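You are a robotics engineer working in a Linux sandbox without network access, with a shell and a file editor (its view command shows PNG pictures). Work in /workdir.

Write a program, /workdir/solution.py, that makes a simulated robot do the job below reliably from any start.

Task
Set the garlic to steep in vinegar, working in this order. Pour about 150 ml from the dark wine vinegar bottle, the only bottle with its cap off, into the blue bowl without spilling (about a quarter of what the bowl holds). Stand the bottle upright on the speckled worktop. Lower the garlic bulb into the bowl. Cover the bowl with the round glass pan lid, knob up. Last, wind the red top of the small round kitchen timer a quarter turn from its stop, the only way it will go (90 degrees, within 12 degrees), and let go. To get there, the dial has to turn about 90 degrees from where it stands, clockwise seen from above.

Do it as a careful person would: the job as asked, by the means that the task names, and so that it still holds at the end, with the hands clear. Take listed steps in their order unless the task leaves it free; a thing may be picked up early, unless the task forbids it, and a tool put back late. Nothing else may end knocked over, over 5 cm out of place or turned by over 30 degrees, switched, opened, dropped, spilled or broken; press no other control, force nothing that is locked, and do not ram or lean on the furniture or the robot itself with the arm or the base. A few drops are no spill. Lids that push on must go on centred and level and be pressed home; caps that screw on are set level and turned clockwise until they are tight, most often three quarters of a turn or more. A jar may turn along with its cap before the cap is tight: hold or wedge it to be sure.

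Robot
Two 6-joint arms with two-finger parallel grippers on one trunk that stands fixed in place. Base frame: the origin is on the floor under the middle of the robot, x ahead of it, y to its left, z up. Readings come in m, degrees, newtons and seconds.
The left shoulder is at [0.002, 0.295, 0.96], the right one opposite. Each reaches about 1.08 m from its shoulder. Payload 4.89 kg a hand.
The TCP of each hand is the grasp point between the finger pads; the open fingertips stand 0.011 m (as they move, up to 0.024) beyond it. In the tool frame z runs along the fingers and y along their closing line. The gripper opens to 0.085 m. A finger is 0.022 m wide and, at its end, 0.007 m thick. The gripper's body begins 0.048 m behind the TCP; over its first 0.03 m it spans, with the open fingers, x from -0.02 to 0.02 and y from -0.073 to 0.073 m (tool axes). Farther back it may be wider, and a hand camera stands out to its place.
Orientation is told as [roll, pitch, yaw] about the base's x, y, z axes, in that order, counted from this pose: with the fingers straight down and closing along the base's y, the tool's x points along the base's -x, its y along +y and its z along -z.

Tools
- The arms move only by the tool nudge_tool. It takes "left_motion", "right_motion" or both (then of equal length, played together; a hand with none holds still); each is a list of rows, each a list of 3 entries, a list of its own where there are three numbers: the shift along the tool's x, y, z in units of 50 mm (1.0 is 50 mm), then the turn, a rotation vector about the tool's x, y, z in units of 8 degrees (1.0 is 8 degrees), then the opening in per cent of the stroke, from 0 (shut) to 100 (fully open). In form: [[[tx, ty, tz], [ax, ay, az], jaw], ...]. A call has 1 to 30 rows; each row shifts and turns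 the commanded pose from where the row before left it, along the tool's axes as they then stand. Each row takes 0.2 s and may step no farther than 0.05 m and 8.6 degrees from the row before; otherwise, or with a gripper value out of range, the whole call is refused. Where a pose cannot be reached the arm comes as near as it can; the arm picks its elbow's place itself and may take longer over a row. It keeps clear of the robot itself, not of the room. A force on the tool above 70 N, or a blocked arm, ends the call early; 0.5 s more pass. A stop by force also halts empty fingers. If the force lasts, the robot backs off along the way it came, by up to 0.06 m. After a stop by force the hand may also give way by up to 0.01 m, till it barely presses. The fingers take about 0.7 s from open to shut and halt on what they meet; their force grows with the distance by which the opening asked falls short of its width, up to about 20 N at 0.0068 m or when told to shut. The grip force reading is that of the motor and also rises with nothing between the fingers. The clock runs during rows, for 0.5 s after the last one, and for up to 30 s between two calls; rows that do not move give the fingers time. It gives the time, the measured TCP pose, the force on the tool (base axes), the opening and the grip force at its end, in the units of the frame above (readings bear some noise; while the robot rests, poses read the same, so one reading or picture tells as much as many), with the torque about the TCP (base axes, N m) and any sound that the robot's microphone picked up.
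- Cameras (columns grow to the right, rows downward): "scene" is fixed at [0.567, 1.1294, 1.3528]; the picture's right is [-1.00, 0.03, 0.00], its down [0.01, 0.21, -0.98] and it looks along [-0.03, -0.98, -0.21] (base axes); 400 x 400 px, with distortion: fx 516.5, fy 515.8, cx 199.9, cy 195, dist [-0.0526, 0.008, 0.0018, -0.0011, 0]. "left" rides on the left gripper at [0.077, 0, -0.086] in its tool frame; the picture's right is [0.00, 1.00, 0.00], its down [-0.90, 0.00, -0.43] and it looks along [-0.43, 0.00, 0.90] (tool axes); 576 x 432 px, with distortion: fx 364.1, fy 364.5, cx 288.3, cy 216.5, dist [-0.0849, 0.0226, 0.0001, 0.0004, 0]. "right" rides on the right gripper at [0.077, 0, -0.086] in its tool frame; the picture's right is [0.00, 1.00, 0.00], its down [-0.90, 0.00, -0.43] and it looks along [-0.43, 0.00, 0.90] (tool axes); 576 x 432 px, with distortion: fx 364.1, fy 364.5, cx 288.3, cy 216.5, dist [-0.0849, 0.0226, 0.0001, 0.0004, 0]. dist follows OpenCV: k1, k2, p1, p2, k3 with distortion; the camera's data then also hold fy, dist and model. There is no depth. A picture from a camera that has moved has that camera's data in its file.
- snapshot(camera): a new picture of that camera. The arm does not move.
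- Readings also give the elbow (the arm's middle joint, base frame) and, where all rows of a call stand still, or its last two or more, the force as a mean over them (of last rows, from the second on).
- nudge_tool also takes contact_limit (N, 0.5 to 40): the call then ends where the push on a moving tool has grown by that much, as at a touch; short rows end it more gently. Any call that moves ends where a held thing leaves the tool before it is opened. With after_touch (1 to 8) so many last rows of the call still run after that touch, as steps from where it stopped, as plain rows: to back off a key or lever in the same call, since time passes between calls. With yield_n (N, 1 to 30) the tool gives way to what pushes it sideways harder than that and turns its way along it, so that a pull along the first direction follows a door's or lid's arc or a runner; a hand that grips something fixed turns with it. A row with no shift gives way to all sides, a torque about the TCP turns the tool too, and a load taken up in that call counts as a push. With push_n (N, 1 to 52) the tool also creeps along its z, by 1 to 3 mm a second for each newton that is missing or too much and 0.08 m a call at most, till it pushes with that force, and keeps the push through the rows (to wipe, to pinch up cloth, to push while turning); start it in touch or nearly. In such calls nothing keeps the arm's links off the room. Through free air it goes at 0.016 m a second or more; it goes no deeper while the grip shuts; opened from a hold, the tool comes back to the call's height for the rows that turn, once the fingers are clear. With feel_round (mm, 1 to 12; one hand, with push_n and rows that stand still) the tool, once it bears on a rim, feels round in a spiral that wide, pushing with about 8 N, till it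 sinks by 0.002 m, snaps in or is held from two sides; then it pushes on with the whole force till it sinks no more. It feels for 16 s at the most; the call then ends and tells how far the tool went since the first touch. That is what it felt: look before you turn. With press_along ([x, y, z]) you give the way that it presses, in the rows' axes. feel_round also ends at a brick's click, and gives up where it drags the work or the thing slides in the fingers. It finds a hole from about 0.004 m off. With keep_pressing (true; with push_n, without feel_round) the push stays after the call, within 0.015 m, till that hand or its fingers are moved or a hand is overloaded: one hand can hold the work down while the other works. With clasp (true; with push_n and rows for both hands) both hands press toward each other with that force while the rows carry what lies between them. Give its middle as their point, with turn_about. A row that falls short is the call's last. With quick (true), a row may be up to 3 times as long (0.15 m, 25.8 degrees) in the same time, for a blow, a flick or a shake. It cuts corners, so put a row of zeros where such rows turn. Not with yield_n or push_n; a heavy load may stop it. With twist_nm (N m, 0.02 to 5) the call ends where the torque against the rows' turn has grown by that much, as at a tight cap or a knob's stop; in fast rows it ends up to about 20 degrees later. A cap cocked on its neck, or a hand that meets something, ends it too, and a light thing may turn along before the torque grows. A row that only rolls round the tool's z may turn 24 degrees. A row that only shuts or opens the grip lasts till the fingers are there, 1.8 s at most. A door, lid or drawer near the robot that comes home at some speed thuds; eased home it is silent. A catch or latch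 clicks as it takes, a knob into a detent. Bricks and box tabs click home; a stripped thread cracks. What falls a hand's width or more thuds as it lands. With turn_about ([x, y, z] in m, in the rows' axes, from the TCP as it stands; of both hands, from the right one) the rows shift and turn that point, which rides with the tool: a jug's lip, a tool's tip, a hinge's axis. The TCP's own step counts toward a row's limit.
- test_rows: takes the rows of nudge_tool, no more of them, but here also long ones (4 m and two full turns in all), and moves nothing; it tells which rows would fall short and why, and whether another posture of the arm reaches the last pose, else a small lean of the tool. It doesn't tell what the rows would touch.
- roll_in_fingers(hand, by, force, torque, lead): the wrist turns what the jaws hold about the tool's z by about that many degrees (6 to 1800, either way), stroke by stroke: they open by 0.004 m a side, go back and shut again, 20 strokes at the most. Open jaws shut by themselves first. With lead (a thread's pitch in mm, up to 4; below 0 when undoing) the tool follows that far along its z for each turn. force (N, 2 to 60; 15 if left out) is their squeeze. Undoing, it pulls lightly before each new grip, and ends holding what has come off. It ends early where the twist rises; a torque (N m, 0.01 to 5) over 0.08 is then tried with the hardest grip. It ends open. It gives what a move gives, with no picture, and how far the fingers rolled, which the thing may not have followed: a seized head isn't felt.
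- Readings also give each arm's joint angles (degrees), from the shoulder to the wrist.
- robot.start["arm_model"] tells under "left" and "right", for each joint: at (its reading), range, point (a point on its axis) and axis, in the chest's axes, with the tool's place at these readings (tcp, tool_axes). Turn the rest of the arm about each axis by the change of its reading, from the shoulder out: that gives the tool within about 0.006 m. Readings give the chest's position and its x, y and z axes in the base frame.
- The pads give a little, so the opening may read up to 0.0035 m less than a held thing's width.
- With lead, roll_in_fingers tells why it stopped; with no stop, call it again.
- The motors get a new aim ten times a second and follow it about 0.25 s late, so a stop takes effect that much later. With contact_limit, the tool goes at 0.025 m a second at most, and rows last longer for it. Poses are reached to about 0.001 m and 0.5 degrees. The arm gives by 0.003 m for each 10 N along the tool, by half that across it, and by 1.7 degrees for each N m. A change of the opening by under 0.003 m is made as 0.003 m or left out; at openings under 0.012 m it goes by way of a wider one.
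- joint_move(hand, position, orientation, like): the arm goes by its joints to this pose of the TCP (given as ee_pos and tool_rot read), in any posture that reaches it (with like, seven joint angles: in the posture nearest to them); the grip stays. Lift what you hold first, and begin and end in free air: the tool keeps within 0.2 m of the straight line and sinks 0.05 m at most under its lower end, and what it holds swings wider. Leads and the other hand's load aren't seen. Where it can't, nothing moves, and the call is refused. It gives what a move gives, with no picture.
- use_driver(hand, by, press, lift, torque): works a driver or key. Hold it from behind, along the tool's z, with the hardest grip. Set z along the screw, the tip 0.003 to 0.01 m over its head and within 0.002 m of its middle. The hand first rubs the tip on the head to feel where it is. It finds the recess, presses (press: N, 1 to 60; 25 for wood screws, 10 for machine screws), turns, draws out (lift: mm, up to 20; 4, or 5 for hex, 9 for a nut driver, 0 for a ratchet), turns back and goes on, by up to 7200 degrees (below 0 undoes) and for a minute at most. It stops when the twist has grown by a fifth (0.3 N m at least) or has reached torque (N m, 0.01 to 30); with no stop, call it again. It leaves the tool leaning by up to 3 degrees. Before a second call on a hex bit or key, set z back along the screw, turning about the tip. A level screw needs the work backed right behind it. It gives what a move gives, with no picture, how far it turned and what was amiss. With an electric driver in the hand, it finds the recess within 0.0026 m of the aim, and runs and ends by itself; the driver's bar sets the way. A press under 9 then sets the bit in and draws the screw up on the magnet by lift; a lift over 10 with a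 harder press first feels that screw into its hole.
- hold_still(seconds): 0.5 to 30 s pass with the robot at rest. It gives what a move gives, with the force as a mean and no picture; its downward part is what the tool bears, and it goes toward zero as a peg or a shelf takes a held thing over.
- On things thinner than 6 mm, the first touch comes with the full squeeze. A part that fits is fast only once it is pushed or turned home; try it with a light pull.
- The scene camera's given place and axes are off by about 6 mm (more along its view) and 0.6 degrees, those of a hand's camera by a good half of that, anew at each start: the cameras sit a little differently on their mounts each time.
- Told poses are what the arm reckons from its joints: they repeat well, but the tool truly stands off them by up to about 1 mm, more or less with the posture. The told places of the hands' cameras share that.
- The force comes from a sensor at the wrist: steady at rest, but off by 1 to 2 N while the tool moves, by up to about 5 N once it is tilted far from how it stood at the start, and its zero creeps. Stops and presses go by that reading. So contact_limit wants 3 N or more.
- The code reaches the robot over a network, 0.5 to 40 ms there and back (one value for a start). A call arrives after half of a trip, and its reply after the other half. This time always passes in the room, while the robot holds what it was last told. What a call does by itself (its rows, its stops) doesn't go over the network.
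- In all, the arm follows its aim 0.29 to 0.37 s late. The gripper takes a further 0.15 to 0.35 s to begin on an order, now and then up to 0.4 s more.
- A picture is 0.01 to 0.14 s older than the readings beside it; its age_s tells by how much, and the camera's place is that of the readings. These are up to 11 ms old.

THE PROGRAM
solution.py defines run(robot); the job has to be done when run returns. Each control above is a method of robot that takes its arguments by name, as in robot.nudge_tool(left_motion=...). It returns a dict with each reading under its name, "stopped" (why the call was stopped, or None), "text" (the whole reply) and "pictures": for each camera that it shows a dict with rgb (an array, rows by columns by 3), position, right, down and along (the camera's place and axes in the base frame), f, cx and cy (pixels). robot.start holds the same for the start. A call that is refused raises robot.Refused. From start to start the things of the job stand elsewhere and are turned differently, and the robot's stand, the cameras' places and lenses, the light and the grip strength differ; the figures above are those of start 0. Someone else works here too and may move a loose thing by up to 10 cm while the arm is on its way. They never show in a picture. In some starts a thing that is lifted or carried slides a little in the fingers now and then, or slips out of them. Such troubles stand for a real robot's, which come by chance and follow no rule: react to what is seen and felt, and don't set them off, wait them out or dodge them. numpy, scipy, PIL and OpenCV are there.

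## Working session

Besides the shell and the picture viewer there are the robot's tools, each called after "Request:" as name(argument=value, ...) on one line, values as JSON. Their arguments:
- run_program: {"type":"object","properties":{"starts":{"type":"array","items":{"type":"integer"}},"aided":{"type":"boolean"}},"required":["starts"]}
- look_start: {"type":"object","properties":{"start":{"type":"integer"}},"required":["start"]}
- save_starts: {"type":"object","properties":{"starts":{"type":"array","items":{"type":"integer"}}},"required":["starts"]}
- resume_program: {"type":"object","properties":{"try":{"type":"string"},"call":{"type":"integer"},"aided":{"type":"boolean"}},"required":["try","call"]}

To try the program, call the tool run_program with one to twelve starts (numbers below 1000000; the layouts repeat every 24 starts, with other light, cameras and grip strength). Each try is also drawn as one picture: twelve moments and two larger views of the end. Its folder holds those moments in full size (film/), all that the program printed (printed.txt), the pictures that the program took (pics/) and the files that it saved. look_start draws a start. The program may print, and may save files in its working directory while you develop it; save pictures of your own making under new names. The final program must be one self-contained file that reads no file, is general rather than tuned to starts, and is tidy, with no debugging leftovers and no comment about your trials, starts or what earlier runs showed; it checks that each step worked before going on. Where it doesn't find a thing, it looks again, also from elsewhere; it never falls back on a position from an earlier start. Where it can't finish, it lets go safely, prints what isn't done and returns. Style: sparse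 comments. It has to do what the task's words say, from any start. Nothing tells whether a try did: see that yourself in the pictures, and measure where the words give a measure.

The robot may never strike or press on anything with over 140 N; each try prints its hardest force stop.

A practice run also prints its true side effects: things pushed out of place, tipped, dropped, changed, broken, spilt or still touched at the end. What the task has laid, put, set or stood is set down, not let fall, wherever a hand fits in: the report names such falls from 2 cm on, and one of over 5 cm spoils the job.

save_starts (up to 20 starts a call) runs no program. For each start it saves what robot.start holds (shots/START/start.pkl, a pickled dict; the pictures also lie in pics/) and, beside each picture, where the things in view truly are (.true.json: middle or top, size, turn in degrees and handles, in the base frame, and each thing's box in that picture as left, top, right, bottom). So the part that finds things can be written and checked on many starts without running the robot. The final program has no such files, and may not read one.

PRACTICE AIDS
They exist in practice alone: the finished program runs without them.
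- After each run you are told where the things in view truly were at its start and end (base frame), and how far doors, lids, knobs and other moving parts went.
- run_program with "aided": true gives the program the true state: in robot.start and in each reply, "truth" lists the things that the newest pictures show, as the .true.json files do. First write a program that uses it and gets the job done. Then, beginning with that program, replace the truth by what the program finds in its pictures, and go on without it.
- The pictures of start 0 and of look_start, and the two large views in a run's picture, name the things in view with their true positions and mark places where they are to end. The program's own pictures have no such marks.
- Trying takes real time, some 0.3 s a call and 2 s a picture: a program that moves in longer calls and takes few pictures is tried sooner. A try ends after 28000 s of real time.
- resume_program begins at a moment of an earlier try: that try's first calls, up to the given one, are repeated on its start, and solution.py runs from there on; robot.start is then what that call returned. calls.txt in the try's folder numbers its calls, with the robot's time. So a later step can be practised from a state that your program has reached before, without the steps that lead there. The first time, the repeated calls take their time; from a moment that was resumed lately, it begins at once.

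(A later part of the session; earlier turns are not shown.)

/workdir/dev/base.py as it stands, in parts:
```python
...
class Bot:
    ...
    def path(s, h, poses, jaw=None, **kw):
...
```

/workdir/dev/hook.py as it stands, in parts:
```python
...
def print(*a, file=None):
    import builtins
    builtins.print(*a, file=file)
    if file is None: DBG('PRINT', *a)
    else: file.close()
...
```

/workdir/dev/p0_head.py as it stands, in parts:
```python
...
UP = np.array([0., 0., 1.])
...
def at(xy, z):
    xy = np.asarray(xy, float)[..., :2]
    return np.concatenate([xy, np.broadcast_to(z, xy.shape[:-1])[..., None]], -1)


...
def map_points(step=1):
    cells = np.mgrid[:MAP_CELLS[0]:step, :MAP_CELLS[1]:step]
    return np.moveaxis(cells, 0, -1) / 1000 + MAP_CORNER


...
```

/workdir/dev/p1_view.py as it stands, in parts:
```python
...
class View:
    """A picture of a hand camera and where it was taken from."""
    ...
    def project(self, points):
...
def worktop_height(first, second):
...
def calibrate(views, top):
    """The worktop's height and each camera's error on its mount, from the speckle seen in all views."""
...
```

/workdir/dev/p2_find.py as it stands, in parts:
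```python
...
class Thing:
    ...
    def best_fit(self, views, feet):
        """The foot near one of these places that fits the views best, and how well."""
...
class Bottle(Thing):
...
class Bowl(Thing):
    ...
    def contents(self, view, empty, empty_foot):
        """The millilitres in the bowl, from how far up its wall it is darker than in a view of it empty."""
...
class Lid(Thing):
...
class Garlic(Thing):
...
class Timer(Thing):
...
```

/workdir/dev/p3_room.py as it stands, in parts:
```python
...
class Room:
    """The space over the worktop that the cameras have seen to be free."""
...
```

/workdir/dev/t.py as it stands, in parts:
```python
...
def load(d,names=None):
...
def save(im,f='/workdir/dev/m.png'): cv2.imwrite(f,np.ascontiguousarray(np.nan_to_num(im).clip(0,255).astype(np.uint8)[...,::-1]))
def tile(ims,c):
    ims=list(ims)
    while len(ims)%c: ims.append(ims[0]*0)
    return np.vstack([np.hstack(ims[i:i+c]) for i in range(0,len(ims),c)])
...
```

Request:
run_program(starts=[100,103,106,109,110,111,112,113,114,115,116,117])

```text
start 100: the program ran to its end; ended at 316 s after 180 calls; force stops 0; side effects: none; picture: runs/015_start100/film.png
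truly, at the start (base frame, m): wine vinegar bottle middle [0.804, 0.11, 1.071], turned -159.0 degrees; cereal bowl middle [0.56, -0.14, 0.979], turned -90.0 degrees; corner worktop top [0.68, -0.24, 0.945], turned -90.0 degrees; garlic bulb middle [0.709, 0.118, 0.973], turned 5.0 degrees; saucepan lid middle [0.545, 0.063, 0.974], turned 69.0 degrees; dial middle [0.451, -0.305, 0.993], turned to 0.0 degrees (shut 0.0, open 355.0); kitchen timer middle [0.451, -0.305, 0.962], turned -49.0 degrees; mixer lid middle [0.72, -0.37, 1.26], turned -90.0 degrees; mixer jug middle [0.667, -0.37, 1.129], turned -90.0 degrees; back large ring knob middle [0.39, 0.195, 0.872], turned to 0.0 degrees (shut 0.0, open 150.0)
truly, at the end (base frame, m): wine vinegar bottle middle [0.783, 0.083, 1.071], turned -147.0 degrees; cereal bowl middle [0.56, -0.14, 0.979], turned -90.0 degrees; corner worktop top [0.68, -0.24, 0.945], turned -90.0 degrees; garlic bulb middle [0.557, -0.138, 0.981], turned -25.0 degrees; saucepan lid middle [0.559, -0.14, 1.042], turned 90.0 degrees; dial middle [0.451, -0.305, 0.993], turned to 90.7 degrees (shut 0.0, open 355.0); jug mixer plug middle [0.47, -0.628, 1.1], turned 180.0 degrees; mixer lid middle [0.72, -0.37, 1.26], turned -90.0 degrees; mixer jug middle [0.667, -0.37, 1.129], turned -90.0 degrees; mixer dial middle [0.529, -0.43, 0.989], turned to 0.0 degrees (shut 0.0, open 90.0); kitchen timer middle [0.451, -0.305, 0.962], turned -49.0 degrees; jug mixer cord middle [0.523, -0.584, 0.972]; jug mixer middle [0.694, -0.37, 1.101], turned -90.0 degrees; back small ring knob middle [0.39, 0.31, 0.872], turned to 0.0 degrees (shut 0.0, open 150.0); back large ring knob middle [0.39, 0.195, 0.872], turned to 0.0 degrees (shut 0.0, open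 150.0)
truly, parts that move: dial turns from 0 (shut) to 355 (open) degrees: 0 at the start, 0 to 91.5 on the way, 90.7 at the end; back large ring knob turns from 0 (shut) to 150 (open) degrees: 0 at the start, 0 to 0 on the way, 0 at the end; back small ring knob turns from 0 (shut) to 150 (open) degrees: 0 at the start, 0 to 0 on the way, 0 at the end; front small ring knob turns from 0 (shut) to 150 (open) degrees: 0 at the start, 0 to 0 on the way, 0 at the end; mixer dial turns from 0 (shut) to 90 (open) degrees: 0 at the start, 0 to 0 on the way, 0 at the end; oven temperature dial turns from 0 (shut) to 260 (open) degrees: 0 at the start, 0 to 0 on the way, 0 at the end; top corner unit drawer slides from 0 (shut) to 475 (open) mm: 0 at the start, 0 to 0 on the way, 0 at the end
Done: about 153 ml poured, timer wound by 92 degrees

start 103: the program ran to its end; ended at 303 s after 184 calls; force stops 0; side effects: none; picture: runs/015_start103/film.png
truly, at the start (base frame, m): wine vinegar bottle middle [0.804, 0.11, 1.071], turned -159.0 degrees; cereal bowl middle [0.516, -0.149, 0.979], turned -96.0 degrees; corner worktop top [0.68, -0.24, 0.945], turned -90.0 degrees; garlic bulb middle [0.659, 0.062, 0.973], turned -10.0 degrees; saucepan lid middle [0.5, 0.04, 0.974], turned -90.0 degrees; dial middle [0.439, -0.333, 0.993], turned to 0.0 degrees (shut 0.0, open 355.0); back large ring knob middle [0.39, 0.195, 0.872], turned to 0.0 degrees (shut 0.0, open 150.0); bicarbonate lid middle [0.728, -0.05, 1.061], turned -162.0 degrees; walnut oil bottle cap middle [0.822, 0.01, 1.195], turned -134.0 degrees; bicarbonate tub middle [0.728, -0.05, 1.004], turned -162.0 degrees; back small ring knob middle [0.39, 0.31, 0.872], turned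 to 0.0 degrees (shut 0.0, open 150.0); kitchen timer middle [0.439, -0.333, 0.962], turned 54.0 degrees; mixer lid middle [0.72, -0.37, 1.26], turned -90.0 degrees; cider vinegar bottle cap middle [0.876, 0.115, 1.166], turned -99.0 degrees; walnut oil bottle middle [0.822, 0.01, 1.075], turned -134.0 degrees; mixer jug middle [0.667, -0.37, 1.129], turned -90.0 degrees
truly, at the end (base frame, m): wine vinegar bottle middle [0.784, 0.107, 1.071], turned -159.0 degrees; cereal bowl middle [0.516, -0.149, 0.979], turned -96.0 degrees; corner worktop top [0.68, -0.24, 0.945], turned -90.0 degrees; garlic bulb middle [0.515, -0.15, 0.981], turned -30.0 degrees; saucepan lid middle [0.516, -0.151, 1.042], turned -81.0 degrees; dial middle [0.44, -0.333, 0.993], turned to 89.9 degrees (shut 0.0, open 355.0); jug mixer plug middle [0.47, -0.628, 1.1], turned 180.0 degrees; mixer lid middle [0.72, -0.37, 1.26], turned -90.0 degrees; mixer jug middle [0.667, -0.37, 1.129], turned -90.0 degrees; mixer dial middle [0.529, -0.43, 0.989], turned to 0.0 degrees (shut 0.0, open 90.0); kitchen timer middle [0.44, -0.333, 0.962], turned 53.0 degrees; jug mixer cord middle [0.523, -0.584, 0.972]; jug mixer middle [0.694, -0.37, 1.101], turned -90.0 degrees; back small ring knob middle [0.39, 0.31, 0.872], turned to 0.0 degrees (shut 0.0, open 150.0); back large ring knob middle [0.39, 0.195, 0.872], turned to 0.0 degrees (shut 0.0, open 150.0)
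truly, parts that move: dial turns from 0 (shut) to 355 (open) degrees: 0 at the start, 0 to 90.7 on the way, 89.9 at the end; back large ring knob turns from 0 (shut) to 150 (open) degrees: 0 at the start, 0 to 0 on the way, 0 at the end; back small ring knob turns from 0 (shut) to 150 (open) degrees: 0 at the start, 0 to 0 on the way, 0 at the end; front small ring knob turns from 0 (shut) to 150 (open) degrees: 0 at the start, 0 to 0 on the way, 0 at the end; mixer dial turns from 0 (shut) to 90 (open) degrees: 0 at the start, 0 to 0 on the way, 0 at the end; top corner unit drawer slides from 0 (shut) to 475 (open) mm: 0 at the start, 0 to 0 on the way, 0 at the end; second corner unit drawer slides from 0 (shut) to 475 (open) mm: 0 at the start, 0 to 0 on the way, 0 at the end
Done: about 159 ml poured, timer wound by 92 degrees

start 106: the program ran to its end; ended at 316 s after 169 calls; force stops 0; side effects: none; picture: runs/015_start106/film.png
truly, at the start (base frame, m): wine vinegar bottle middle [0.854, 0.06, 1.071], turned -159.0 degrees; cereal bowl middle [0.64, -0.201, 0.979], turned 2.0 degrees; corner worktop top [0.73, -0.29, 0.945], turned -90.0 degrees; garlic bulb middle [0.721, -0.012, 0.973], turned 75.0 degrees; saucepan lid middle [0.562, 0.013, 0.974], turned -78.0 degrees; dial middle [0.477, -0.331, 0.993], turned to 0.0 degrees (shut 0.0, open 355.0); kitchen timer middle [0.477, -0.331, 0.962], turned 170.0 degrees; mixer lid middle [0.77, -0.42, 1.26], turned -90.0 degrees; front large ring knob middle [0.44, 0.49, 0.872], turned to 0.0 degrees (shut 0.0, open 150.0); mixer jug middle [0.718, -0.42, 1.129], turned -90.0 degrees
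truly, at the end (base frame, m): wine vinegar bottle middle [0.832, 0.06, 1.071], turned -148.0 degrees; cereal bowl middle [0.64, -0.201, 0.979], turned 3.0 degrees; corner worktop top [0.73, -0.29, 0.945], turned -90.0 degrees; garlic bulb middle [0.641, -0.2, 0.981], turned 56.0 degrees; saucepan lid middle [0.642, -0.198, 1.042], turned -108.0 degrees; dial middle [0.476, -0.33, 0.993], turned to 90.7 degrees (shut 0.0, open 355.0); kitchen timer middle [0.476, -0.33, 0.962], turned 170.0 degrees; jug mixer plug middle [0.52, -0.678, 1.1], turned -180.0 degrees; mixer lid middle [0.77, -0.42, 1.26], turned -90.0 degrees; mixer dial middle [0.579, -0.48, 0.989], turned to 0.0 degrees (shut 0.0, open 90.0); mixer jug middle [0.718, -0.42, 1.129], turned -90.0 degrees; jug mixer cord middle [0.573, -0.634, 0.972]
truly, parts that move: dial turns from 0 (shut) to 355 (open) degrees: 0 at the start, 0 to 91.5 on the way, 90.7 at the end; front large ring knob turns from 0 (shut) to 150 (open) degrees: 0 at the start, 0 to 0 on the way, 0 at the end; back small ring knob turns from 0 (shut) to 150 (open) degrees: 0 at the start, 0 to 0 on the way, 0 at the end; front small ring knob turns from 0 (shut) to 150 (open) degrees: 0 at the start, 0 to 0 on the way, 0 at the end; back large ring knob turns from 0 (shut) to 150 (open) degrees: 0 at the start, 0 to 0 on the way, 0 at the end; mixer dial turns from 0 (shut) to 90 (open) degrees: 0 at the start, 0 to 0 on the way, 0 at the end; top corner unit drawer slides from 0 (shut) to 475 (open) mm: 0 at the start, 0 to 0 on the way, 0 at the end
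Done: about 151 ml poured, timer wound by 92 degrees

start 109: the program did not end by itself; ended at 45 s after 29 calls; force stops 0; side effects: none; picture: runs/015_start109/film.png
truly, at the start (base frame, m): wine vinegar bottle middle [0.804, 0.11, 1.071], turned -159.0 degrees; cereal bowl middle [0.56, -0.14, 0.979], turned -90.0 degrees; corner worktop top [0.68, -0.24, 0.945], turned -90.0 degrees; garlic bulb middle [0.671, 0.083, 0.973], turned -173.0 degrees; saucepan lid middle [0.5, 0.04, 0.974], turned -90.0 degrees; dial middle [0.488, -0.292, 0.993], turned to 0.0 degrees (shut 0.0, open 355.0); front large ring knob middle [0.39, 0.54, 0.872], turned to 0.0 degrees (shut 0.0, open 150.0); front small ring knob middle [0.39, 0.425, 0.872], turned to 0.0 degrees (shut 0.0, open 150.0); kitchen timer middle [0.488, -0.292, 0.962], turned -98.0 degrees; mixer lid middle [0.72, -0.37, 1.26], turned -90.0 degrees; mixer jug middle [0.667, -0.37, 1.129], turned -90.0 degrees; mixer dial middle [0.529, -0.43, 0.989], turned to 0.0 degrees (shut 0.0, open 90.0); back small ring knob middle [0.39, 0.31, 0.872], turned to 0.0 degrees (shut 0.0, open 150.0)
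truly, at the end (base frame, m): wine vinegar bottle middle [0.804, 0.11, 1.071], turned -159.0 degrees; cereal bowl middle [0.56, -0.14, 0.979], turned -90.0 degrees; corner worktop top [0.68, -0.24, 0.945], turned -90.0 degrees; garlic bulb middle [0.671, 0.083, 0.973], turned -173.0 degrees; saucepan lid middle [0.5, 0.04, 0.974], turned -90.0 degrees; dial middle [0.488, -0.292, 0.993], turned to 0.0 degrees (shut 0.0, open 355.0); bicarbonate lid middle [0.728, -0.05, 1.061], turned -162.0 degrees; walnut oil bottle cap middle [0.822, 0.01, 1.195], turned -134.0 degrees; jug mixer plug middle [0.47, -0.628, 1.1], turned 180.0 degrees; mixer lid middle [0.72, -0.37, 1.26], turned -90.0 degrees; bicarbonate tub middle [0.728, -0.05, 1.004], turned -162.0 degrees; olive oil bottle cap middle [0.846, -0.095, 1.218], turned -98.0 degrees; mixer jug middle [0.667, -0.37, 1.129], turned -90.0 degrees; mixer dial middle [0.529, -0.43, 0.989], turned to 0.0 degrees (shut 0.0, open 90.0); walnut oil bottle middle [0.822, 0.01, 1.075], turned -134.0 degrees; cider vinegar bottle cap middle [0.876, 0.115, 1.166], turned -99.0 degrees
truly, parts that move: dial turns from 0 (shut) to 355 (open) degrees: 0 at the start, 0 to 0 on the way, 0 at the end; front large ring knob turns from 0 (shut) to 150 (open) degrees: 0 at the start, 0 to 0 on the way, 0 at the end; front small ring knob turns from 0 (shut) to 150 (open) degrees: 0 at the start, 0 to 0 on the way, 0 at the end; mixer dial turns from 0 (shut) to 90 (open) degrees: 0 at the start, 0 to 0 on the way, 0 at the end; back small ring knob turns from 0 (shut) to 150 (open) degrees: 0 at the start, 0 to 0 on the way, 0 at the end; back large ring knob turns from 0 (shut) to 150 (open) degrees: 0 at the start, 0 to 0 on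 the way, 0 at the end

start 110: the program ran to its end; ended at 306 s after 165 calls; force stops 0; side effects: none; picture: runs/015_start110/film.png
truly, at the start (base frame, m): wine vinegar bottle middle [0.804, 0.06, 1.071], turned -159.0 degrees; cereal bowl middle [0.56, -0.19, 0.979], turned -90.0 degrees; corner worktop top [0.68, -0.29, 0.945], turned -90.0 degrees; garlic bulb middle [0.698, 0.047, 0.973], turned -156.0 degrees; saucepan lid middle [0.49, -0.004, 0.974], turned -175.0 degrees; dial middle [0.426, -0.331, 0.993], turned to 0.0 degrees (shut 0.0, open 355.0); front large ring knob middle [0.39, 0.49, 0.872], turned to 0.0 degrees (shut 0.0, open 150.0); kitchen timer middle [0.426, -0.331, 0.962], turned -27.0 degrees; mixer lid middle [0.72, -0.42, 1.26], turned -90.0 degrees; slotted spatula middle [0.848, 0.878, 0.998], turned -108.0 degrees; front small ring knob middle [0.39, 0.375, 0.872], turned to 0.0 degrees (shut 0.0, open 150.0)
truly, at the end (base frame, m): wine vinegar bottle middle [0.665, -0.036, 1.071], turned -159.0 degrees; cereal bowl middle [0.56, -0.19, 0.979], turned -90.0 degrees; garlic bulb middle [0.559, -0.19, 0.981], turned -115.0 degrees; saucepan lid middle [0.56, -0.192, 1.042], turned -175.0 degrees; dial middle [0.426, -0.332, 0.993], turned to 89.8 degrees (shut 0.0, open 355.0); mixer lid middle [0.72, -0.42, 1.26], turned -90.0 degrees; mixer jug middle [0.667, -0.42, 1.129], turned -90.0 degrees; kitchen timer middle [0.426, -0.332, 0.962], turned -28.0 degrees; mixer dial middle [0.529, -0.48, 0.989], turned to 0.0 degrees (shut 0.0, open 90.0); jug mixer plug middle [0.47, -0.678, 1.1], turned 180.0 degrees; jug mixer cord middle [0.523, -0.634, 0.972]; jug mixer middle [0.694, -0.42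, 1.101], turned -90.0 degrees; back small ring knob middle [0.39, 0.26, 0.872], turned to 0.0 degrees (shut 0.0, open 150.0); front small ring knob middle [0.39, 0.375, 0.872], turned to 0.0 degrees (shut 0.0, open 150.0); back large ring knob middle [0.39, 0.145, 0.872], turned to 0.0 degrees (shut 0.0, open 150.0)
truly, parts that move: dial turns from 0 (shut) to 355 (open) degrees: 0 at the start, 0 to 90.5 on the way, 89.8 at the end; front large ring knob turns from 0 (shut) to 150 (open) degrees: 0 at the start, 0 to 0 on the way, 0 at the end; front small ring knob turns from 0 (shut) to 150 (open) degrees: 0 at the start, 0 to 0 on the way, 0 at the end; back small ring knob turns from 0 (shut) to 150 (open) degrees: 0 at the start, 0 to 0 on the way, 0 at the end; back large ring knob turns from 0 (shut) to 150 (open) degrees: 0 at the start, 0 to 0 on the way, 0 at the end; mixer dial turns from 0 (shut) to 90 (open) degrees: 0 at the start, 0 to 0 on the way, 0 at the end; top corner unit drawer slides from 0 (shut) to 475 (open) mm: 0 at the start, 0 to 0 on the way, 0 at the end; oven temperature dial turns from 0 (shut) to 260 (open) degrees: 0 at the start, 0 to 0 on the way, 0 at the end
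Done: about 130 ml poured, timer wound by 92 degrees

start 111: the program ran to its end; ended at 284 s after 169 calls; force stops 0; side effects: none; picture: runs/015_start111/film.png
truly, at the start (base frame, m): wine vinegar bottle middle [0.877, 0.118, 1.071], turned 180.0 degrees; cereal bowl middle [0.66, -0.14, 0.979], turned -90.0 degrees; corner worktop top [0.78, -0.24, 0.945], turned -90.0 degrees; garlic bulb middle [0.792, 0.114, 0.973], turned 74.0 degrees; saucepan lid middle [0.578, 0.058, 0.974], turned 85.0 degrees; dial middle [0.514, -0.24, 0.993], turned to 0.0 degrees (shut 0.0, open 355.0); kitchen timer middle [0.514, -0.24, 0.962], turned -11.0 degrees; mixer dial middle [0.629, -0.43, 0.989], turned to 0.0 degrees (shut 0.0, open 90.0); front large ring knob middle [0.49, 0.54, 0.872], turned to 0.0 degrees (shut 0.0, open 150.0); mixer lid middle [0.82, -0.37, 1.26], turned -90.0 degrees; mixer jug middle [0.767, -0.37, 1.129], turned -90.0 degrees; front small ring knob middle [0.49, 0.425, 0.872], turned to 0.0 degrees (shut 0.0, open 150.0); jug mixer plug middle [0.57, -0.628, 1.1], turned 180.0 degrees
truly, at the end (base frame, m): wine vinegar bottle middle [0.857, 0.047, 1.071], turned -178.0 degrees; cereal bowl middle [0.66, -0.14, 0.979], turned -90.0 degrees; corner worktop top [0.78, -0.24, 0.945], turned -90.0 degrees; garlic bulb middle [0.659, -0.142, 0.981], turned 44.0 degrees; saucepan lid middle [0.66, -0.141, 1.042], turned 44.0 degrees; dial middle [0.514, -0.24, 0.993], turned to 88.5 degrees (shut 0.0, open 355.0); jug mixer plug middle [0.57, -0.628, 1.1], turned 180.0 degrees; mixer dial middle [0.629, -0.43, 0.989], turned to 0.0 degrees (shut 0.0, open 90.0); kitchen timer middle [0.514, -0.24,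 0.962], turned -13.0 degrees; mixer lid middle [0.82, -0.37, 1.26], turned -90.0 degrees; mixer jug middle [0.767, -0.37, 1.129], turned -90.0 degrees; jug mixer cord middle [0.623, -0.584, 0.972]
truly, parts that move: dial turns from 0 (shut) to 355 (open) degrees: 0 at the start, 0 to 89.4 on the way, 88.5 at the end; mixer dial turns from 0 (shut) to 90 (open) degrees: 0 at the start, 0 to 0 on the way, 0 at the end; front large ring knob turns from 0 (shut) to 150 (open) degrees: 0 at the start, 0 to 0 on the way, 0 at the end; front small ring knob turns from 0 (shut) to 150 (open) degrees: 0 at the start, 0 to 0 on the way, 0 at the end; back small ring knob turns from 0 (shut) to 150 (open) degrees: 0 at the start, 0 to 0 on the way, 0 at the end; back large ring knob turns from 0 (shut) to 150 (open) degrees: 0 at the start, 0 to 0 on the way, 0 at the end; oven temperature dial turns from 0 (shut) to 260 (open) degrees: 0 at the start, 0 to 0 on the way, 0 at the end; top corner unit drawer slides from 0 (shut) to 475 (open) mm: 0 at the start, 0 to 0 on the way, 0 at the end
Done: about 151 ml poured, timer wound by 91 degrees

start 112: the program ran to its end; ended at 359 s after 242 calls; force stops 0; side effects: none; picture: runs/015_start112/film.png
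truly, at the start (base frame, m): wine vinegar bottle middle [0.87, 0.114, 1.071], turned -97.0 degrees; cereal bowl middle [0.685, -0.143, 0.979], turned -88.0 degrees; corner worktop top [0.78, -0.24, 0.945], turned -90.0 degrees; garlic bulb middle [0.739, 0.002, 0.973], turned -176.0 degrees; saucepan lid middle [0.6, 0.04, 0.974], turned -90.0 degrees; dial middle [0.558, -0.378, 0.993], turned to 0.0 degrees (shut 0.0, open 355.0); kitchen timer middle [0.558, -0.378, 0.962], turned -66.0 degrees; mixer dial middle [0.629, -0.43, 0.989], turned to 0.0 degrees (shut 0.0, open 90.0); mixer lid middle [0.82, -0.37, 1.26], turned -90.0 degrees; mixer jug middle [0.767, -0.37, 1.129], turned -90.0 degrees; jug mixer plug middle [0.57, -0.628, 1.1], turned 180.0 degrees; front large ring knob middle [0.49, 0.54, 0.872], turned to 0.0 degrees (shut 0.0, open 150.0)
truly, at the end (base frame, m): wine vinegar bottle middle [0.846, 0.107, 1.071], turned -87.0 degrees; cereal bowl middle [0.685, -0.143, 0.979], turned -88.0 degrees; corner worktop top [0.78, -0.24, 0.945], turned -90.0 degrees; garlic bulb middle [0.686, -0.143, 0.981], turned -166.0 degrees; saucepan lid middle [0.685, -0.14, 1.042], turned -110.0 degrees; dial middle [0.558, -0.378, 0.993], turned to 91.0 degrees (shut 0.0, open 355.0); jug mixer plug middle [0.57, -0.628, 1.1], turned 180.0 degrees; kitchen timer middle [0.558, -0.378, 0.962], turned -66.0 degrees; mixer dial middle [0.629, -0.43, 0.989], turned to 0.0 degrees (shut 0.0, open 90.0); mixer lid middle [0.82, -0.37, 1.26], turned -90.0 degrees; mixer jug middle [0.767, -0.37, 1.129], turned -90.0 degrees; jug mixer cord middle [0.623, -0.584, 0.972]
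truly, parts that move: dial turns from 0 (shut) to 355 (open) degrees: 0 at the start, 0 to 91.8 on the way, 91 at the end; mixer dial turns from 0 (shut) to 90 (open) degrees: 0 at the start, 0 to 0 on the way, 0 at the end; front large ring knob turns from 0 (shut) to 150 (open) degrees: 0 at the start, 0 to 0 on the way, 0 at the end; back small ring knob turns from 0 (shut) to 150 (open) degrees: 0 at the start, 0 to 0 on the way, 0 at the end; back large ring knob turns from 0 (shut) to 150 (open) degrees: 0 at the start, 0 to 0 on the way, 0 at the end; front small ring knob turns from 0 (shut) to 150 (open) degrees: 0 at the start, 0 to 0 on the way, 0 at the end
pour: too little was poured
Done: about 129 ml poured, timer wound by 92 degrees

start 113: the program ran to its end; ended at 309 s after 169 calls; force stops 0; side effects: none; picture: runs/015_start113/film.png
truly, at the start (base frame, m): wine vinegar bottle middle [0.804, 0.11, 1.071], turned -159.0 degrees; cereal bowl middle [0.56, -0.14, 0.979], turned -90.0 degrees; corner worktop top [0.68, -0.24, 0.945], turned -90.0 degrees; garlic bulb middle [0.65, 0.082, 0.973], turned -58.0 degrees; saucepan lid middle [0.5, 0.068, 0.974], turned 87.0 degrees; dial middle [0.427, -0.239, 0.993], turned to 0.0 degrees (shut 0.0, open 355.0); kitchen timer middle [0.427, -0.239, 0.962], turned -21.0 degrees; back large ring knob middle [0.39, 0.195, 0.872], turned to 0.0 degrees (shut 0.0, open 150.0); mixer lid middle [0.72, -0.37, 1.26], turned -90.0 degrees; back small ring knob middle [0.39, 0.31, 0.872], turned to 0.0 degrees (shut 0.0, open 150.0); mixer jug middle [0.667, -0.37, 1.129], turned -90.0 degrees
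truly, at the end (base frame, m): wine vinegar bottle middle [0.785, 0.108, 1.071], turned -159.0 degrees; cereal bowl middle [0.56, -0.14, 0.979], turned -90.0 degrees; corner worktop top [0.68, -0.24, 0.945], turned -90.0 degrees; garlic bulb middle [0.559, -0.14, 0.981], turned -78.0 degrees; saucepan lid middle [0.559, -0.141, 1.042], turned 137.0 degrees; dial middle [0.427, -0.239, 0.993], turned to 90.2 degrees (shut 0.0, open 355.0); jug mixer plug middle [0.47, -0.628, 1.1], turned 180.0 degrees; mixer lid middle [0.72, -0.37, 1.26], turned -90.0 degrees; mixer jug middle [0.667, -0.37, 1.129], turned -90.0 degrees; mixer dial middle [0.529, -0.43, 0.989], turned to 0.0 degrees (shut 0.0, open 90.0); kitchen timer middle [0.427, -0.239, 0.962], turned -22.0 degrees; jug mixer cord middle [0.523, -0.584, 0.972]; jug mixer middle [0.694, -0.37, 1.101], turned -90.0 degrees; cider vinegar bottle cap middle [0.876, 0.115, 1.166], turned -99.0 degrees
truly, parts that move: dial turns from 0 (shut) to 355 (open) degrees: 0 at the start, 0 to 91 on the way, 90.2 at the end; back large ring knob turns from 0 (shut) to 150 (open) degrees: 0 at the start, 0 to 0 on the way, 0 at the end; back small ring knob turns from 0 (shut) to 150 (open) degrees: 0 at the start, 0 to 0 on the way, 0 at the end; front small ring knob turns from 0 (shut) to 150 (open) degrees: 0 at the start, 0 to 0 on the way, 0 at the end; mixer dial turns from 0 (shut) to 90 (open) degrees: 0 at the start, 0 to 0 on the way, 0 at the end; top corner unit drawer slides from 0 (shut) to 475 (open) mm: 0 at the start, 0 to 0 on the way, 0 at the end
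Done: about 148 ml poured, timer wound by 92 degrees

start 114: the program ran to its end; ended at 340 s after 180 calls; force stops 0; side effects: none; picture: runs/015_start114/film.png
truly, at the start (base frame, m): wine vinegar bottle middle [0.762, 0.116, 1.071], turned -81.0 degrees; cereal bowl middle [0.471, -0.146, 0.979], turned 0.0 degrees; garlic bulb middle [0.63, -0.118, 0.973], turned -162.0 degrees; saucepan lid middle [0.503, 0.068, 0.974], turned -172.0 degrees; dial middle [0.463, -0.426, 0.993], turned to 0.0 degrees (shut 0.0, open 355.0); mixer lid middle [0.72, -0.37, 1.26], turned -90.0 degrees; mixer jug middle [0.668, -0.37, 1.129], turned -90.0 degrees; mixer dial middle [0.529, -0.43, 0.989], turned to 0.0 degrees (shut 0.0, open 90.0); jug mixer plug middle [0.47, -0.628, 1.1], turned -180.0 degrees; kitchen timer middle [0.463, -0.426, 0.962], turned 147.0 degrees; jug mixer middle [0.694, -0.37, 1.101], turned -90.0 degrees; jug mixer cord middle [0.523, -0.584, 0.972]
truly, at the end (base frame, m): wine vinegar bottle middle [0.739, 0.108, 1.071], turned -57.0 degrees; cereal bowl middle [0.471, -0.146, 0.979], turned 0.0 degrees; corner worktop top [0.68, -0.24, 0.945], turned -90.0 degrees; garlic bulb middle [0.47, -0.144, 0.981], turned -172.0 degrees; saucepan lid middle [0.472, -0.145, 1.042], turned 158.0 degrees; dial middle [0.463, -0.426, 0.993], turned to 91.2 degrees (shut 0.0, open 355.0); jug mixer plug middle [0.47, -0.628, 1.1], turned -180.0 degrees; mixer lid middle [0.72, -0.37, 1.26], turned -90.0 degrees; mixer jug middle [0.668, -0.37, 1.129], turned -90.0 degrees; mixer dial middle [0.529, -0.43, 0.989], turned to 0.0 degrees (shut 0.0, open 90.0); kitchen timer middle [0.463, -0.426, 0.962], turned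 147.0 degrees; jug mixer cord middle [0.523, -0.584, 0.972]; jug mixer middle [0.694, -0.37, 1.101], turned -90.0 degrees; cider vinegar bottle cap middle [0.876, 0.115, 1.166], turned -99.0 degrees
truly, parts that move: dial turns from 0 (shut) to 355 (open) degrees: 0 at the start, 0 to 92 on the way, 91.2 at the end; mixer dial turns from 0 (shut) to 90 (open) degrees: 0 at the start, 0 to 0 on the way, 0 at the end; back small ring knob turns from 0 (shut) to 150 (open) degrees: 0 at the start, 0 to 0 on the way, 0 at the end; back large ring knob turns from 0 (shut) to 150 (open) degrees: 0 at the start, 0 to 0 on the way, 0 at the end; front small ring knob turns from 0 (shut) to 150 (open) degrees: 0 at the start, 0 to 0 on the way, 0 at the end; top corner unit drawer slides from 0 (shut) to 475 (open) mm: 0 at the start, 0 to 0 on the way, 0 at the end; oven temperature dial turns from 0 (shut) to 260 (open) degrees: 0 at the start, 0 to 0 on the way, 0 at the end
Done: about 136 ml poured, timer wound by 92 degrees

start 115: the program ran to its end; ended at 308 s after 169 calls; force stops 0; side effects: none; picture: runs/015_start115/film.png
truly, at the start (base frame, m): wine vinegar bottle middle [0.782, 0.066, 1.071], turned -7.0 degrees; cereal bowl middle [0.56, -0.19, 0.979], turned -90.0 degrees; corner worktop top [0.68, -0.29, 0.945], turned -90.0 degrees; garlic bulb middle [0.67, 0.033, 0.973], turned 134.0 degrees; saucepan lid middle [0.5, -0.01, 0.974], turned -90.0 degrees; dial middle [0.43, -0.282, 0.993], turned to 0.0 degrees (shut 0.0, open 355.0); front large ring knob middle [0.39, 0.49, 0.872], turned to 0.0 degrees (shut 0.0, open 150.0); kitchen timer middle [0.43, -0.282, 0.962], turned 110.0 degrees; mixer lid middle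 [0.72, -0.42, 1.26], turned -90.0 degrees; slotted spatula middle [0.848, 0.878, 0.998], turned -108.0 degrees
truly, at the end (base frame, m): wine vinegar bottle middle [0.761, 0.048, 1.071], turned 3.0 degrees; cereal bowl middle [0.56, -0.19, 0.979], turned -90.0 degrees; corner worktop top [0.68, -0.29, 0.945], turned -90.0 degrees; garlic bulb middle [0.561, -0.191, 0.981], turned 113.0 degrees; saucepan lid middle [0.561, -0.19, 1.042], turned -50.0 degrees; dial middle [0.431, -0.284, 0.993], turned to 86.6 degrees (shut 0.0, open 355.0); mixer lid middle [0.72, -0.42, 1.26], turned -90.0 degrees; mixer jug middle [0.668, -0.42, 1.129], turned -90.0 degrees; jug mixer plug middle [0.47, -0.678, 1.1], turned -180.0 degrees; mixer dial middle [0.529, -0.48, 0.989], turned to 0.0 degrees (shut 0.0, open 90.0); kitchen timer middle [0.431, -0.284, 0.962], turned 106.0 degrees; jug mixer cord middle [0.523, -0.634, 0.972]; jug mixer middle [0.694, -0.42, 1.101], turned -90.0 degrees; back small ring knob middle [0.39, 0.26, 0.872], turned to 0.0 degrees (shut 0.0, open 150.0); front small ring knob middle [0.39, 0.375, 0.872], turned to 0.0 degrees (shut 0.0, open 150.0); back large ring knob middle [0.39, 0.145, 0.872], turned to 0.0 degrees (shut 0.0, open 150.0)
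truly, parts that move: dial turns from 0 (shut) to 355 (open) degrees: 0 at the start, 0 to 87.4 on the way, 86.6 at the end; front large ring knob turns from 0 (shut) to 150 (open) degrees: 0 at the start, 0 to 0 on the way, 0 at the end; back small ring knob turns from 0 (shut) to 150 (open) degrees: 0 at the start, 0 to 0 on the way, 0 at the end; front small ring knob turns from 0 (shut) to 150 (open) degrees: 0 at the start, 0 to 0 on the way, 0 at the end; back large ring knob turns from 0 (shut) to 150 (open) degrees: 0 at the start, 0 to 0 on the way, 0 at the end; mixer dial turns from 0 (shut) to 90 (open) degrees: 0 at the start, 0 to 0 on the way, 0 at the end; top corner unit drawer slides from 0 (shut) to 475 (open) mm: 0 at the start, 0 to 0 on the way, 0 at the end; oven temperature dial turns from 0 (shut) to 260 (open) degrees: 0 at the start, 0 to 0 on the way, 0 at the end
Done: about 150 ml poured, timer wound by 92 degrees

start 116: the program did not end by itself; ended at 44 s after 29 calls; force stops 0; side effects: none; picture: runs/015_start116/film.png
truly, at the start (base frame, m): wine vinegar bottle middle [0.804, 0.11, 1.071], turned -159.0 degrees; cereal bowl middle [0.514, -0.13, 0.979], turned -3.0 degrees; corner worktop top [0.68, -0.24, 0.945], turned -90.0 degrees; garlic bulb middle [0.64, 0.099, 0.973], turned 47.0 degrees; saucepan lid middle [0.469, 0.058, 0.974], turned 91.0 degrees; dial middle [0.421, -0.284, 0.993], turned to 0.0 degrees (shut 0.0, open 355.0); mixer lid middle [0.72, -0.37, 1.26], turned -90.0 degrees; kitchen timer middle [0.421, -0.284, 0.962], turned -100.0 degrees; mixer jug middle [0.668, -0.37, 1.129], turned -90.0 degrees; mixer dial middle [0.529, -0.43, 0.989], turned to 0.0 degrees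 (shut 0.0, open 90.0); back large ring knob middle [0.39, 0.195, 0.872], turned to 0.0 degrees (shut 0.0, open 150.0); jug mixer plug middle [0.47, -0.628, 1.1], turned -180.0 degrees; back small ring knob middle [0.39, 0.31, 0.872], turned to 0.0 degrees (shut 0.0, open 150.0); jug mixer middle [0.694, -0.37, 1.101], turned -90.0 degrees
truly, at the end (base frame, m): wine vinegar bottle middle [0.804, 0.11, 1.071], turned -159.0 degrees; cereal bowl middle [0.514, -0.13, 0.979], turned -3.0 degrees; corner worktop top [0.68, -0.24, 0.945], turned -90.0 degrees; garlic bulb middle [0.64, 0.099, 0.973], turned 47.0 degrees; saucepan lid middle [0.469, 0.058, 0.974], turned 91.0 degrees; dial middle [0.421, -0.284, 0.993], turned to 0.0 degrees (shut 0.0, open 355.0); bicarbonate lid middle [0.728, -0.05, 1.061], turned -162.0 degrees; walnut oil bottle cap middle [0.822, 0.01, 1.195], turned -134.0 degrees; jug mixer plug middle [0.47, -0.628, 1.1], turned -180.0 degrees; mixer lid middle [0.72, -0.37, 1.26], turned -90.0 degrees; bicarbonate tub middle [0.728, -0.05, 1.004], turned -162.0 degrees; olive oil bottle cap middle [0.846, -0.095, 1.218], turned -98.0 degrees; mixer jug middle [0.668, -0.37, 1.129], turned -90.0 degrees; mixer dial middle [0.529, -0.43, 0.989], turned to 0.0 degrees (shut 0.0, open 90.0); walnut oil bottle middle [0.822, 0.01, 1.075], turned -134.0 degrees; cider vinegar bottle cap middle [0.876, 0.115, 1.166], turned -99.0 degrees
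truly, parts that move: dial turns from 0 (shut) to 355 (open) degrees: 0 at the start, 0 to 0 on the way, 0 at the end; mixer dial turns from 0 (shut) to 90 (open) degrees: 0 at the start, 0 to 0 on the way, 0 at the end; back large ring knob turns from 0 (shut) to 150 (open) degrees: 0 at the start, 0 to 0 on the way, 0 at the end; back small ring knob turns from 0 (shut) to 150 (open) degrees: 0 at the start, 0 to 0 on the way, 0 at the end; front small ring knob turns from 0 (shut) to 150 (open) degrees: 0 at the start, 0 to 0 on the way, 0 at the end

start 117: the program ran to its end; ended at 310 s after 176 calls; force stops 0; side effects: none; picture: runs/015_start117/film.png
truly, at the start (base frame, m): wine vinegar bottle middle [0.854, 0.11, 1.071], turned -159.0 degrees; cereal bowl middle [0.561, -0.134, 0.979], turned 94.0 degrees; corner worktop top [0.73, -0.24, 0.945], turned -90.0 degrees; garlic bulb middle [0.812, 0.025, 0.973], turned -90.0 degrees; saucepan lid middle [0.567, 0.071, 0.974], turned 167.0 degrees; dial middle [0.513, -0.362, 0.993], turned to 0.0 degrees (shut 0.0, open 355.0); front large ring knob middle [0.44, 0.54, 0.872], turned to 0.0 degrees (shut 0.0, open 150.0); front small ring knob middle [0.44, 0.425, 0.872], turned to 0.0 degrees (shut 0.0, open 150.0)
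truly, at the end (base frame, m): wine vinegar bottle middle [0.712, -0.133, 1.071], turned -176.0 degrees; cereal bowl middle [0.561, -0.134, 0.979], turned 94.0 degrees; corner worktop top [0.73, -0.24, 0.945], turned -90.0 degrees; garlic bulb middle [0.557, -0.134, 0.981], turned -77.0 degrees; saucepan lid middle [0.56, -0.134, 1.042], turned 138.0 degrees; dial middle [0.512, -0.362, 0.993], turned to 87.8 degrees (shut 0.0, open 355.0); jug mixer plug middle [0.52, -0.628, 1.1], turned -180.0 degrees; kitchen timer middle [0.512, -0.362, 0.962], turned -69.0 degrees; mixer dial middle [0.579, -0.43, 0.989], turned to 0.0 degrees (shut 0.0, open 90.0); mixer lid middle [0.77, -0.37, 1.26], turned -90.0 degrees; mixer jug middle [0.718, -0.37, 1.129], turned -90.0 degrees; jug mixer cord middle [0.573, -0.584, 0.972]
truly, parts that move: dial turns from 0 (shut) to 355 (open) degrees: 0 at the start, 0 to 88.6 on the way, 87.8 at the end; front large ring knob turns from 0 (shut) to 150 (open) degrees: 0 at the start, 0 to 0 on the way, 0 at the end; front small ring knob turns from 0 (shut) to 150 (open) degrees: 0 at the start, 0 to 0 on the way, 0 at the end; back small ring knob turns from 0 (shut) to 150 (open) degrees: 0 at the start, 0 to 0 on the way, 0 at the end; back large ring knob turns from 0 (shut) to 150 (open) degrees: 0 at the start, 0 to 0 on the way, 0 at the end; mixer dial turns from 0 (shut) to 90 (open) degrees: 0 at the start, 0 to 0 on the way, 0 at the end; top corner unit drawer slides from 0 (shut) to 475 (open) mm: 0 at the start, 0 to 0 on the way, 0 at the end
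Done: about 133 ml poured, timer wound by 92 degrees
```

```bash
cd /workdir/runs && ls -la 015_start109 015_start109/pics | head -40; cat 015_start109/printed.txt; cat 015_start116/printed.txt; tail -5 015_start109/calls.txt | cut -c1-200; sed -n 26,34p 015_start100/calls.txt | cut -c1-160; sed -n 26,34p 014_start53/calls.txt | cut -c1-160; nproc; free -m; cat /sys/fs/cgroup/memory.max /sys/fs/cgroup/memory.peak /sys/fs/cgroup/memory.events 2>/dev/null; dmesg 2>/dev/null | tail -5
```

```text
015_start109:
total 1196
drwxr-xr-x  4 agent agent    4096 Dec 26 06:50 .
drwxr-xr-x 65 agent agent    4096 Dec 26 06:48 ..
-rw-r--r--  1 agent agent     571 Jan  1  1970 calls.txt
drwxr-xr-x  2 agent agent    4096 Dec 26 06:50 film
-rw-r--r--  1 agent agent 1134263 Jan  1  1970 film.png
drwxr-xr-x  2 agent agent    4096 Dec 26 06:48 pics
-rw-r--r--  1 agent agent       0 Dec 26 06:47 printed.txt
-rw-r--r--  1 agent agent   67867 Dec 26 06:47 solution.py

015_start109/pics:
total 5608
drwxr-xr-x 2 agent agent   4096 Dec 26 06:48 .
drwxr-xr-x 4 agent agent   4096 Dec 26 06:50 ..
-rw-r--r-- 1 agent agent    273 Jan  1  1970 000_left.json
-rw-r--r-- 1 agent agent 346517 Jan  1  1970 000_left.png
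-rw-r--r-- 1 agent agent    273 Jan  1  1970 000_right.json
-rw-r--r-- 1 agent agent 348726 Jan  1  1970 000_right.png
-rw-r--r-- 1 agent agent    275 Jan  1  1970 000_scene.json
-rw-r--r-- 1 agent agent 225420 Jan  1  1970 000_scene.png
-rw-r--r-- 1 agent agent    276 Jan  1  1970 004_right.json
-rw-r--r-- 1 agent agent 371469 Jan  1  1970 004_right.png
-rw-r--r-- 1 agent agent    274 Jan  1  1970 006_right.json
-rw-r--r-- 1 agent agent 360606 Jan  1  1970 006_right.png
-rw-r--r-- 1 agent agent    270 Jan  1  1970 008_right.json
-rw-r--r-- 1 agent agent 348174 Jan  1  1970 008_right.png
-rw-r--r-- 1 agent agent    275 Jan  1  1970 011_right.json
-rw-r--r-- 1 agent agent 348274 Jan  1  1970 011_right.png
-rw-r--r-- 1 agent agent    276 Jan  1  1970 013_right.json
-rw-r--r-- 1 agent agent 343683 Jan  1  1970 013_right.png
-rw-r--r-- 1 agent agent    276 Jan  1  1970 017_left.json
-rw-r--r-- 1 agent agent 427225 Jan  1  1970 017_left.png
-rw-r--r-- 1 agent agent    274 Jan  1  1970 019_left.json
-rw-r--r-- 1 agent agent 445921 Jan  1  1970 019_left.png
-rw-r--r-- 1 agent agent    277 Jan  1  1970 022_left.json
-rw-r--r-- 1 agent agent 415966 Jan  1  1970 022_left.png
-rw-r--r-- 1 agent agent    279 Jan  1  1970 024_left.json
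-rw-r--r-- 1 agent agent 429001 Jan  1  1970 024_left.png
-rw-r--r-- 1 agent agent    277 Jan  1  1970 027_left.json
25 41.0 s hold_still
26 42.2 s nudge_tool
27 42.3 s snapshot
28 45.0 s nudge_tool
29 45.0 s snapshot
26 41.6 s nudge_tool
27 41.6 s snapshot
28 44.4 s nudge_tool
29 44.4 s snapshot
30 77.3 s nudge_tool
31 77.3 s snapshot
32 80.5 s nudge_tool
33 80.5 s snapshot
34 83.3 s nudge_tool
26 42.0 s nudge_tool
27 42.0 s snapshot
28 44.7 s nudge_tool
29 44.7 s snapshot
30 77.6 s nudge_tool
31 77.6 s snapshot
32 80.6 s nudge_tool
33 80.6 s snapshot
34 83.5 s nudge_tool
2
               total        used        free      shared  buff/cache   available
Mem:            3984         361        3553          13         295        3622
Swap:              0           0           0
```

```bash
cd /workdir/dev && cat >> t.py <<'EOF'
import json
from PIL import Image
def picviews(d,mounts=None,only=None):
    V={}
    for f in sorted(glob.glob(d+'/pics/*.png')):
        n,h=os.path.basename(f)[:-4].split('_')
        if n=='000' or h=='scene' or (only and not only(int(n),h)): continue
        p=json.load(open(f[:-3]+'json')); p['rgb']=np.array(Image.open(f).convert('RGB'))
        V[int(n)]=View(p,h,.085,mounts[h] if mounts else np.zeros(6))
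    return V
EOF
cat > c50.py <<'EOF'
from t import *
import resource,tracemalloc
d=sys.argv[1]
tracemalloc.start()
def mark(n,t=[time.process_time()]):
    c,p=tracemalloc.get_traced_memory(); tracemalloc.reset_peak(); now=time.process_time()
    print(n,'cur',c>>20,'peak',p>>20,'rss',resource.getrusage(0).ru_maxrss>>10,'cpu',round(now-t[0],1)); t[0]=now
mark('start')
views=list(picviews(d,only=lambda n,h:n<=36).values())[:12]; mark('views %d'%len(views))
top=worktop_height(*views[5:7]); mark('height')
top,m=calibrate(views,top); mark('cal'); print(top,m)
things=Bottle(),Bowl(),Garlic(),Lid(),Timer()
everywhere=at(map_points(5).reshape(-1,2),top)
for t in things:
    s,t.foot=t.best_fit(views,everywhere); mark(f'{t.name} {s:.2f} {t.foot}')
room=Room(views,top,things); mark('room')
pickle.dump((room.distance,room.bare),open('/tmp/room_%s.pk'%(sys.argv[2] if len(sys.argv)>2 else 'a'),'wb'))
EOF
python3 c50.py ../runs/015_start109 a
```

```text
start cur 0 peak 0 rss 94 cpu 0.0
views 12 cur 57 peak 71 rss 171 cpu 0.4
height cur 57 peak 147 rss 257 cpu 3.0
cal cur 57 peak 231 rss 351 cpu 16.1
0.9450743755838481 {'left': array([-0.0013,  0.0025, -0.0006, -0.0007, -0.0006, -0.0014]), 'right': array([-0.0007,  0.0047, -0.001 , -0.0011,  0.0031,  0.0006])}
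bottle 0.68 [0.8035 0.11   0.9451] cur 179 peak 204 rss 351 cpu 8.4
bowl 0.76 [ 0.56   -0.1407  0.9451] cur 195 peak 219 rss 351 cpu 2.0
garlic 0.54 [0.6711 0.0828 0.9451] cur 195 peak 206 rss 351 cpu 1.5
lid 0.83 [0.4996 0.0396 0.9451] cur 195 peak 215 rss 351 cpu 3.2
timer 0.89 [ 0.4869 -0.2923  0.9451] cur 195 peak 206 rss 351 cpu 1.6
room cur 207 peak 410 rss 571 cpu 3.1
```

```bash
cd /workdir/dev && cat > c51.py <<'EOF'
from t import *
def prep(d):
    f=d+'/cal.pk'
    if not os.path.exists(f):
        views=list(picviews(d,only=lambda n,h:n<=37).values())[:12]
        pickle.dump(calibrate(views,.945),open(f,'wb'))
    top,m=pickle.load(open(f,'rb'))
    V=picviews(d,m,only=lambda n,h:h=='right' and 37<n<215)
    ks=sorted(V); pos=np.array([V[k].position for k in ks]); med=np.median(pos,0)
    V={k:V[k] for k in ks if np.linalg.norm(V[k].position-med)<.003}
    b=Bowl(); ks=sorted(V); s,b.foot=b.best_fit([V[ks[0]]],at(map_points(5).reshape(-1,2),top))
    return V,b
if __name__=='__main__':
    ims=[]
    for s in sys.argv[1:]:
        d='../runs/'+s; V,b=prep(d); ks=sorted(V); e=V[ks[1]]
        print(s,b.foot,' '.join(f'{k}:{b.contents(V[k],e,b.foot):.0f}' for k in ks))
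        u,v=map(int,e.project(b.foot+.04*UP))
        for k in (ks[1],ks[-6],ks[-3],ks[-2]):
            ims.append(cv2.resize(255*(np.pad(V[k].rgb,((100,100),(100,100),(0,0)))[v:v+200,u:u+200]/255)**.7,None,fx=1.5,fy=1.5))
    save(tile(ims,4))
EOF
python3 c51.py 015_start110 015_start112 015_start114 015_start117
```

```text
015_start110 [ 0.5581 -0.1919  0.9451] 39:0 54:0 57:0 59:0 61:0 63:0 66:0 68:0 70:0 72:0 75:0 77:0 79:0 81:0 84:22 86:28 88:34 90:41 93:63 95:73 97:76 99:81 102:111 104:116 106:115 108:142 112:132 116:130
015_start112 [ 0.6839 -0.1439  0.9449] 38:0 54:0 57:0 59:0 61:0 64:0 66:0 68:0 71:0 73:0 75:0 78:0 80:0 82:0 85:21 87:28 89:33 92:50 94:60 96:59 99:93 101:100 103:124 108:108 111:110 115:107 117:107 120:107 122:107 124:107 126:107 128:107 130:107 133:106 135:107 137:107 139:107 141:107 143:107 146:107 148:106 150:107 152:107 154:107 156:107 159:107 161:107 163:107 165:107 167:106 169:106 171:107 174:107 176:107 178:107 180:107 182:124 184:128 186:129 189:133 191:136 193:139 195:147 199:132 202:132
015_start114 [ 0.4711 -0.1473  0.9446] 38:0 53:0 57:0 59:0 62:0 64:0 67:0 69:0 71:0 74:0 76:0 78:0 80:0 83:0 85:0 87:11 89:23 92:40 94:45 96:50 98:58 101:88 103:89 105:94 107:94 110:124 114:141 117:138 127:139
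015_start117 [ 0.56   -0.1346  0.9451] 38:0 53:0 56:0 58:0 60:0 62:0 64:0 66:0 69:0 71:0 73:0 75:0 78:0 80:0 82:11 84:22 87:42 89:47 91:44 93:56 96:73 98:79 100:83 102:89 105:113 107:121 109:148 113:132 117:132
```

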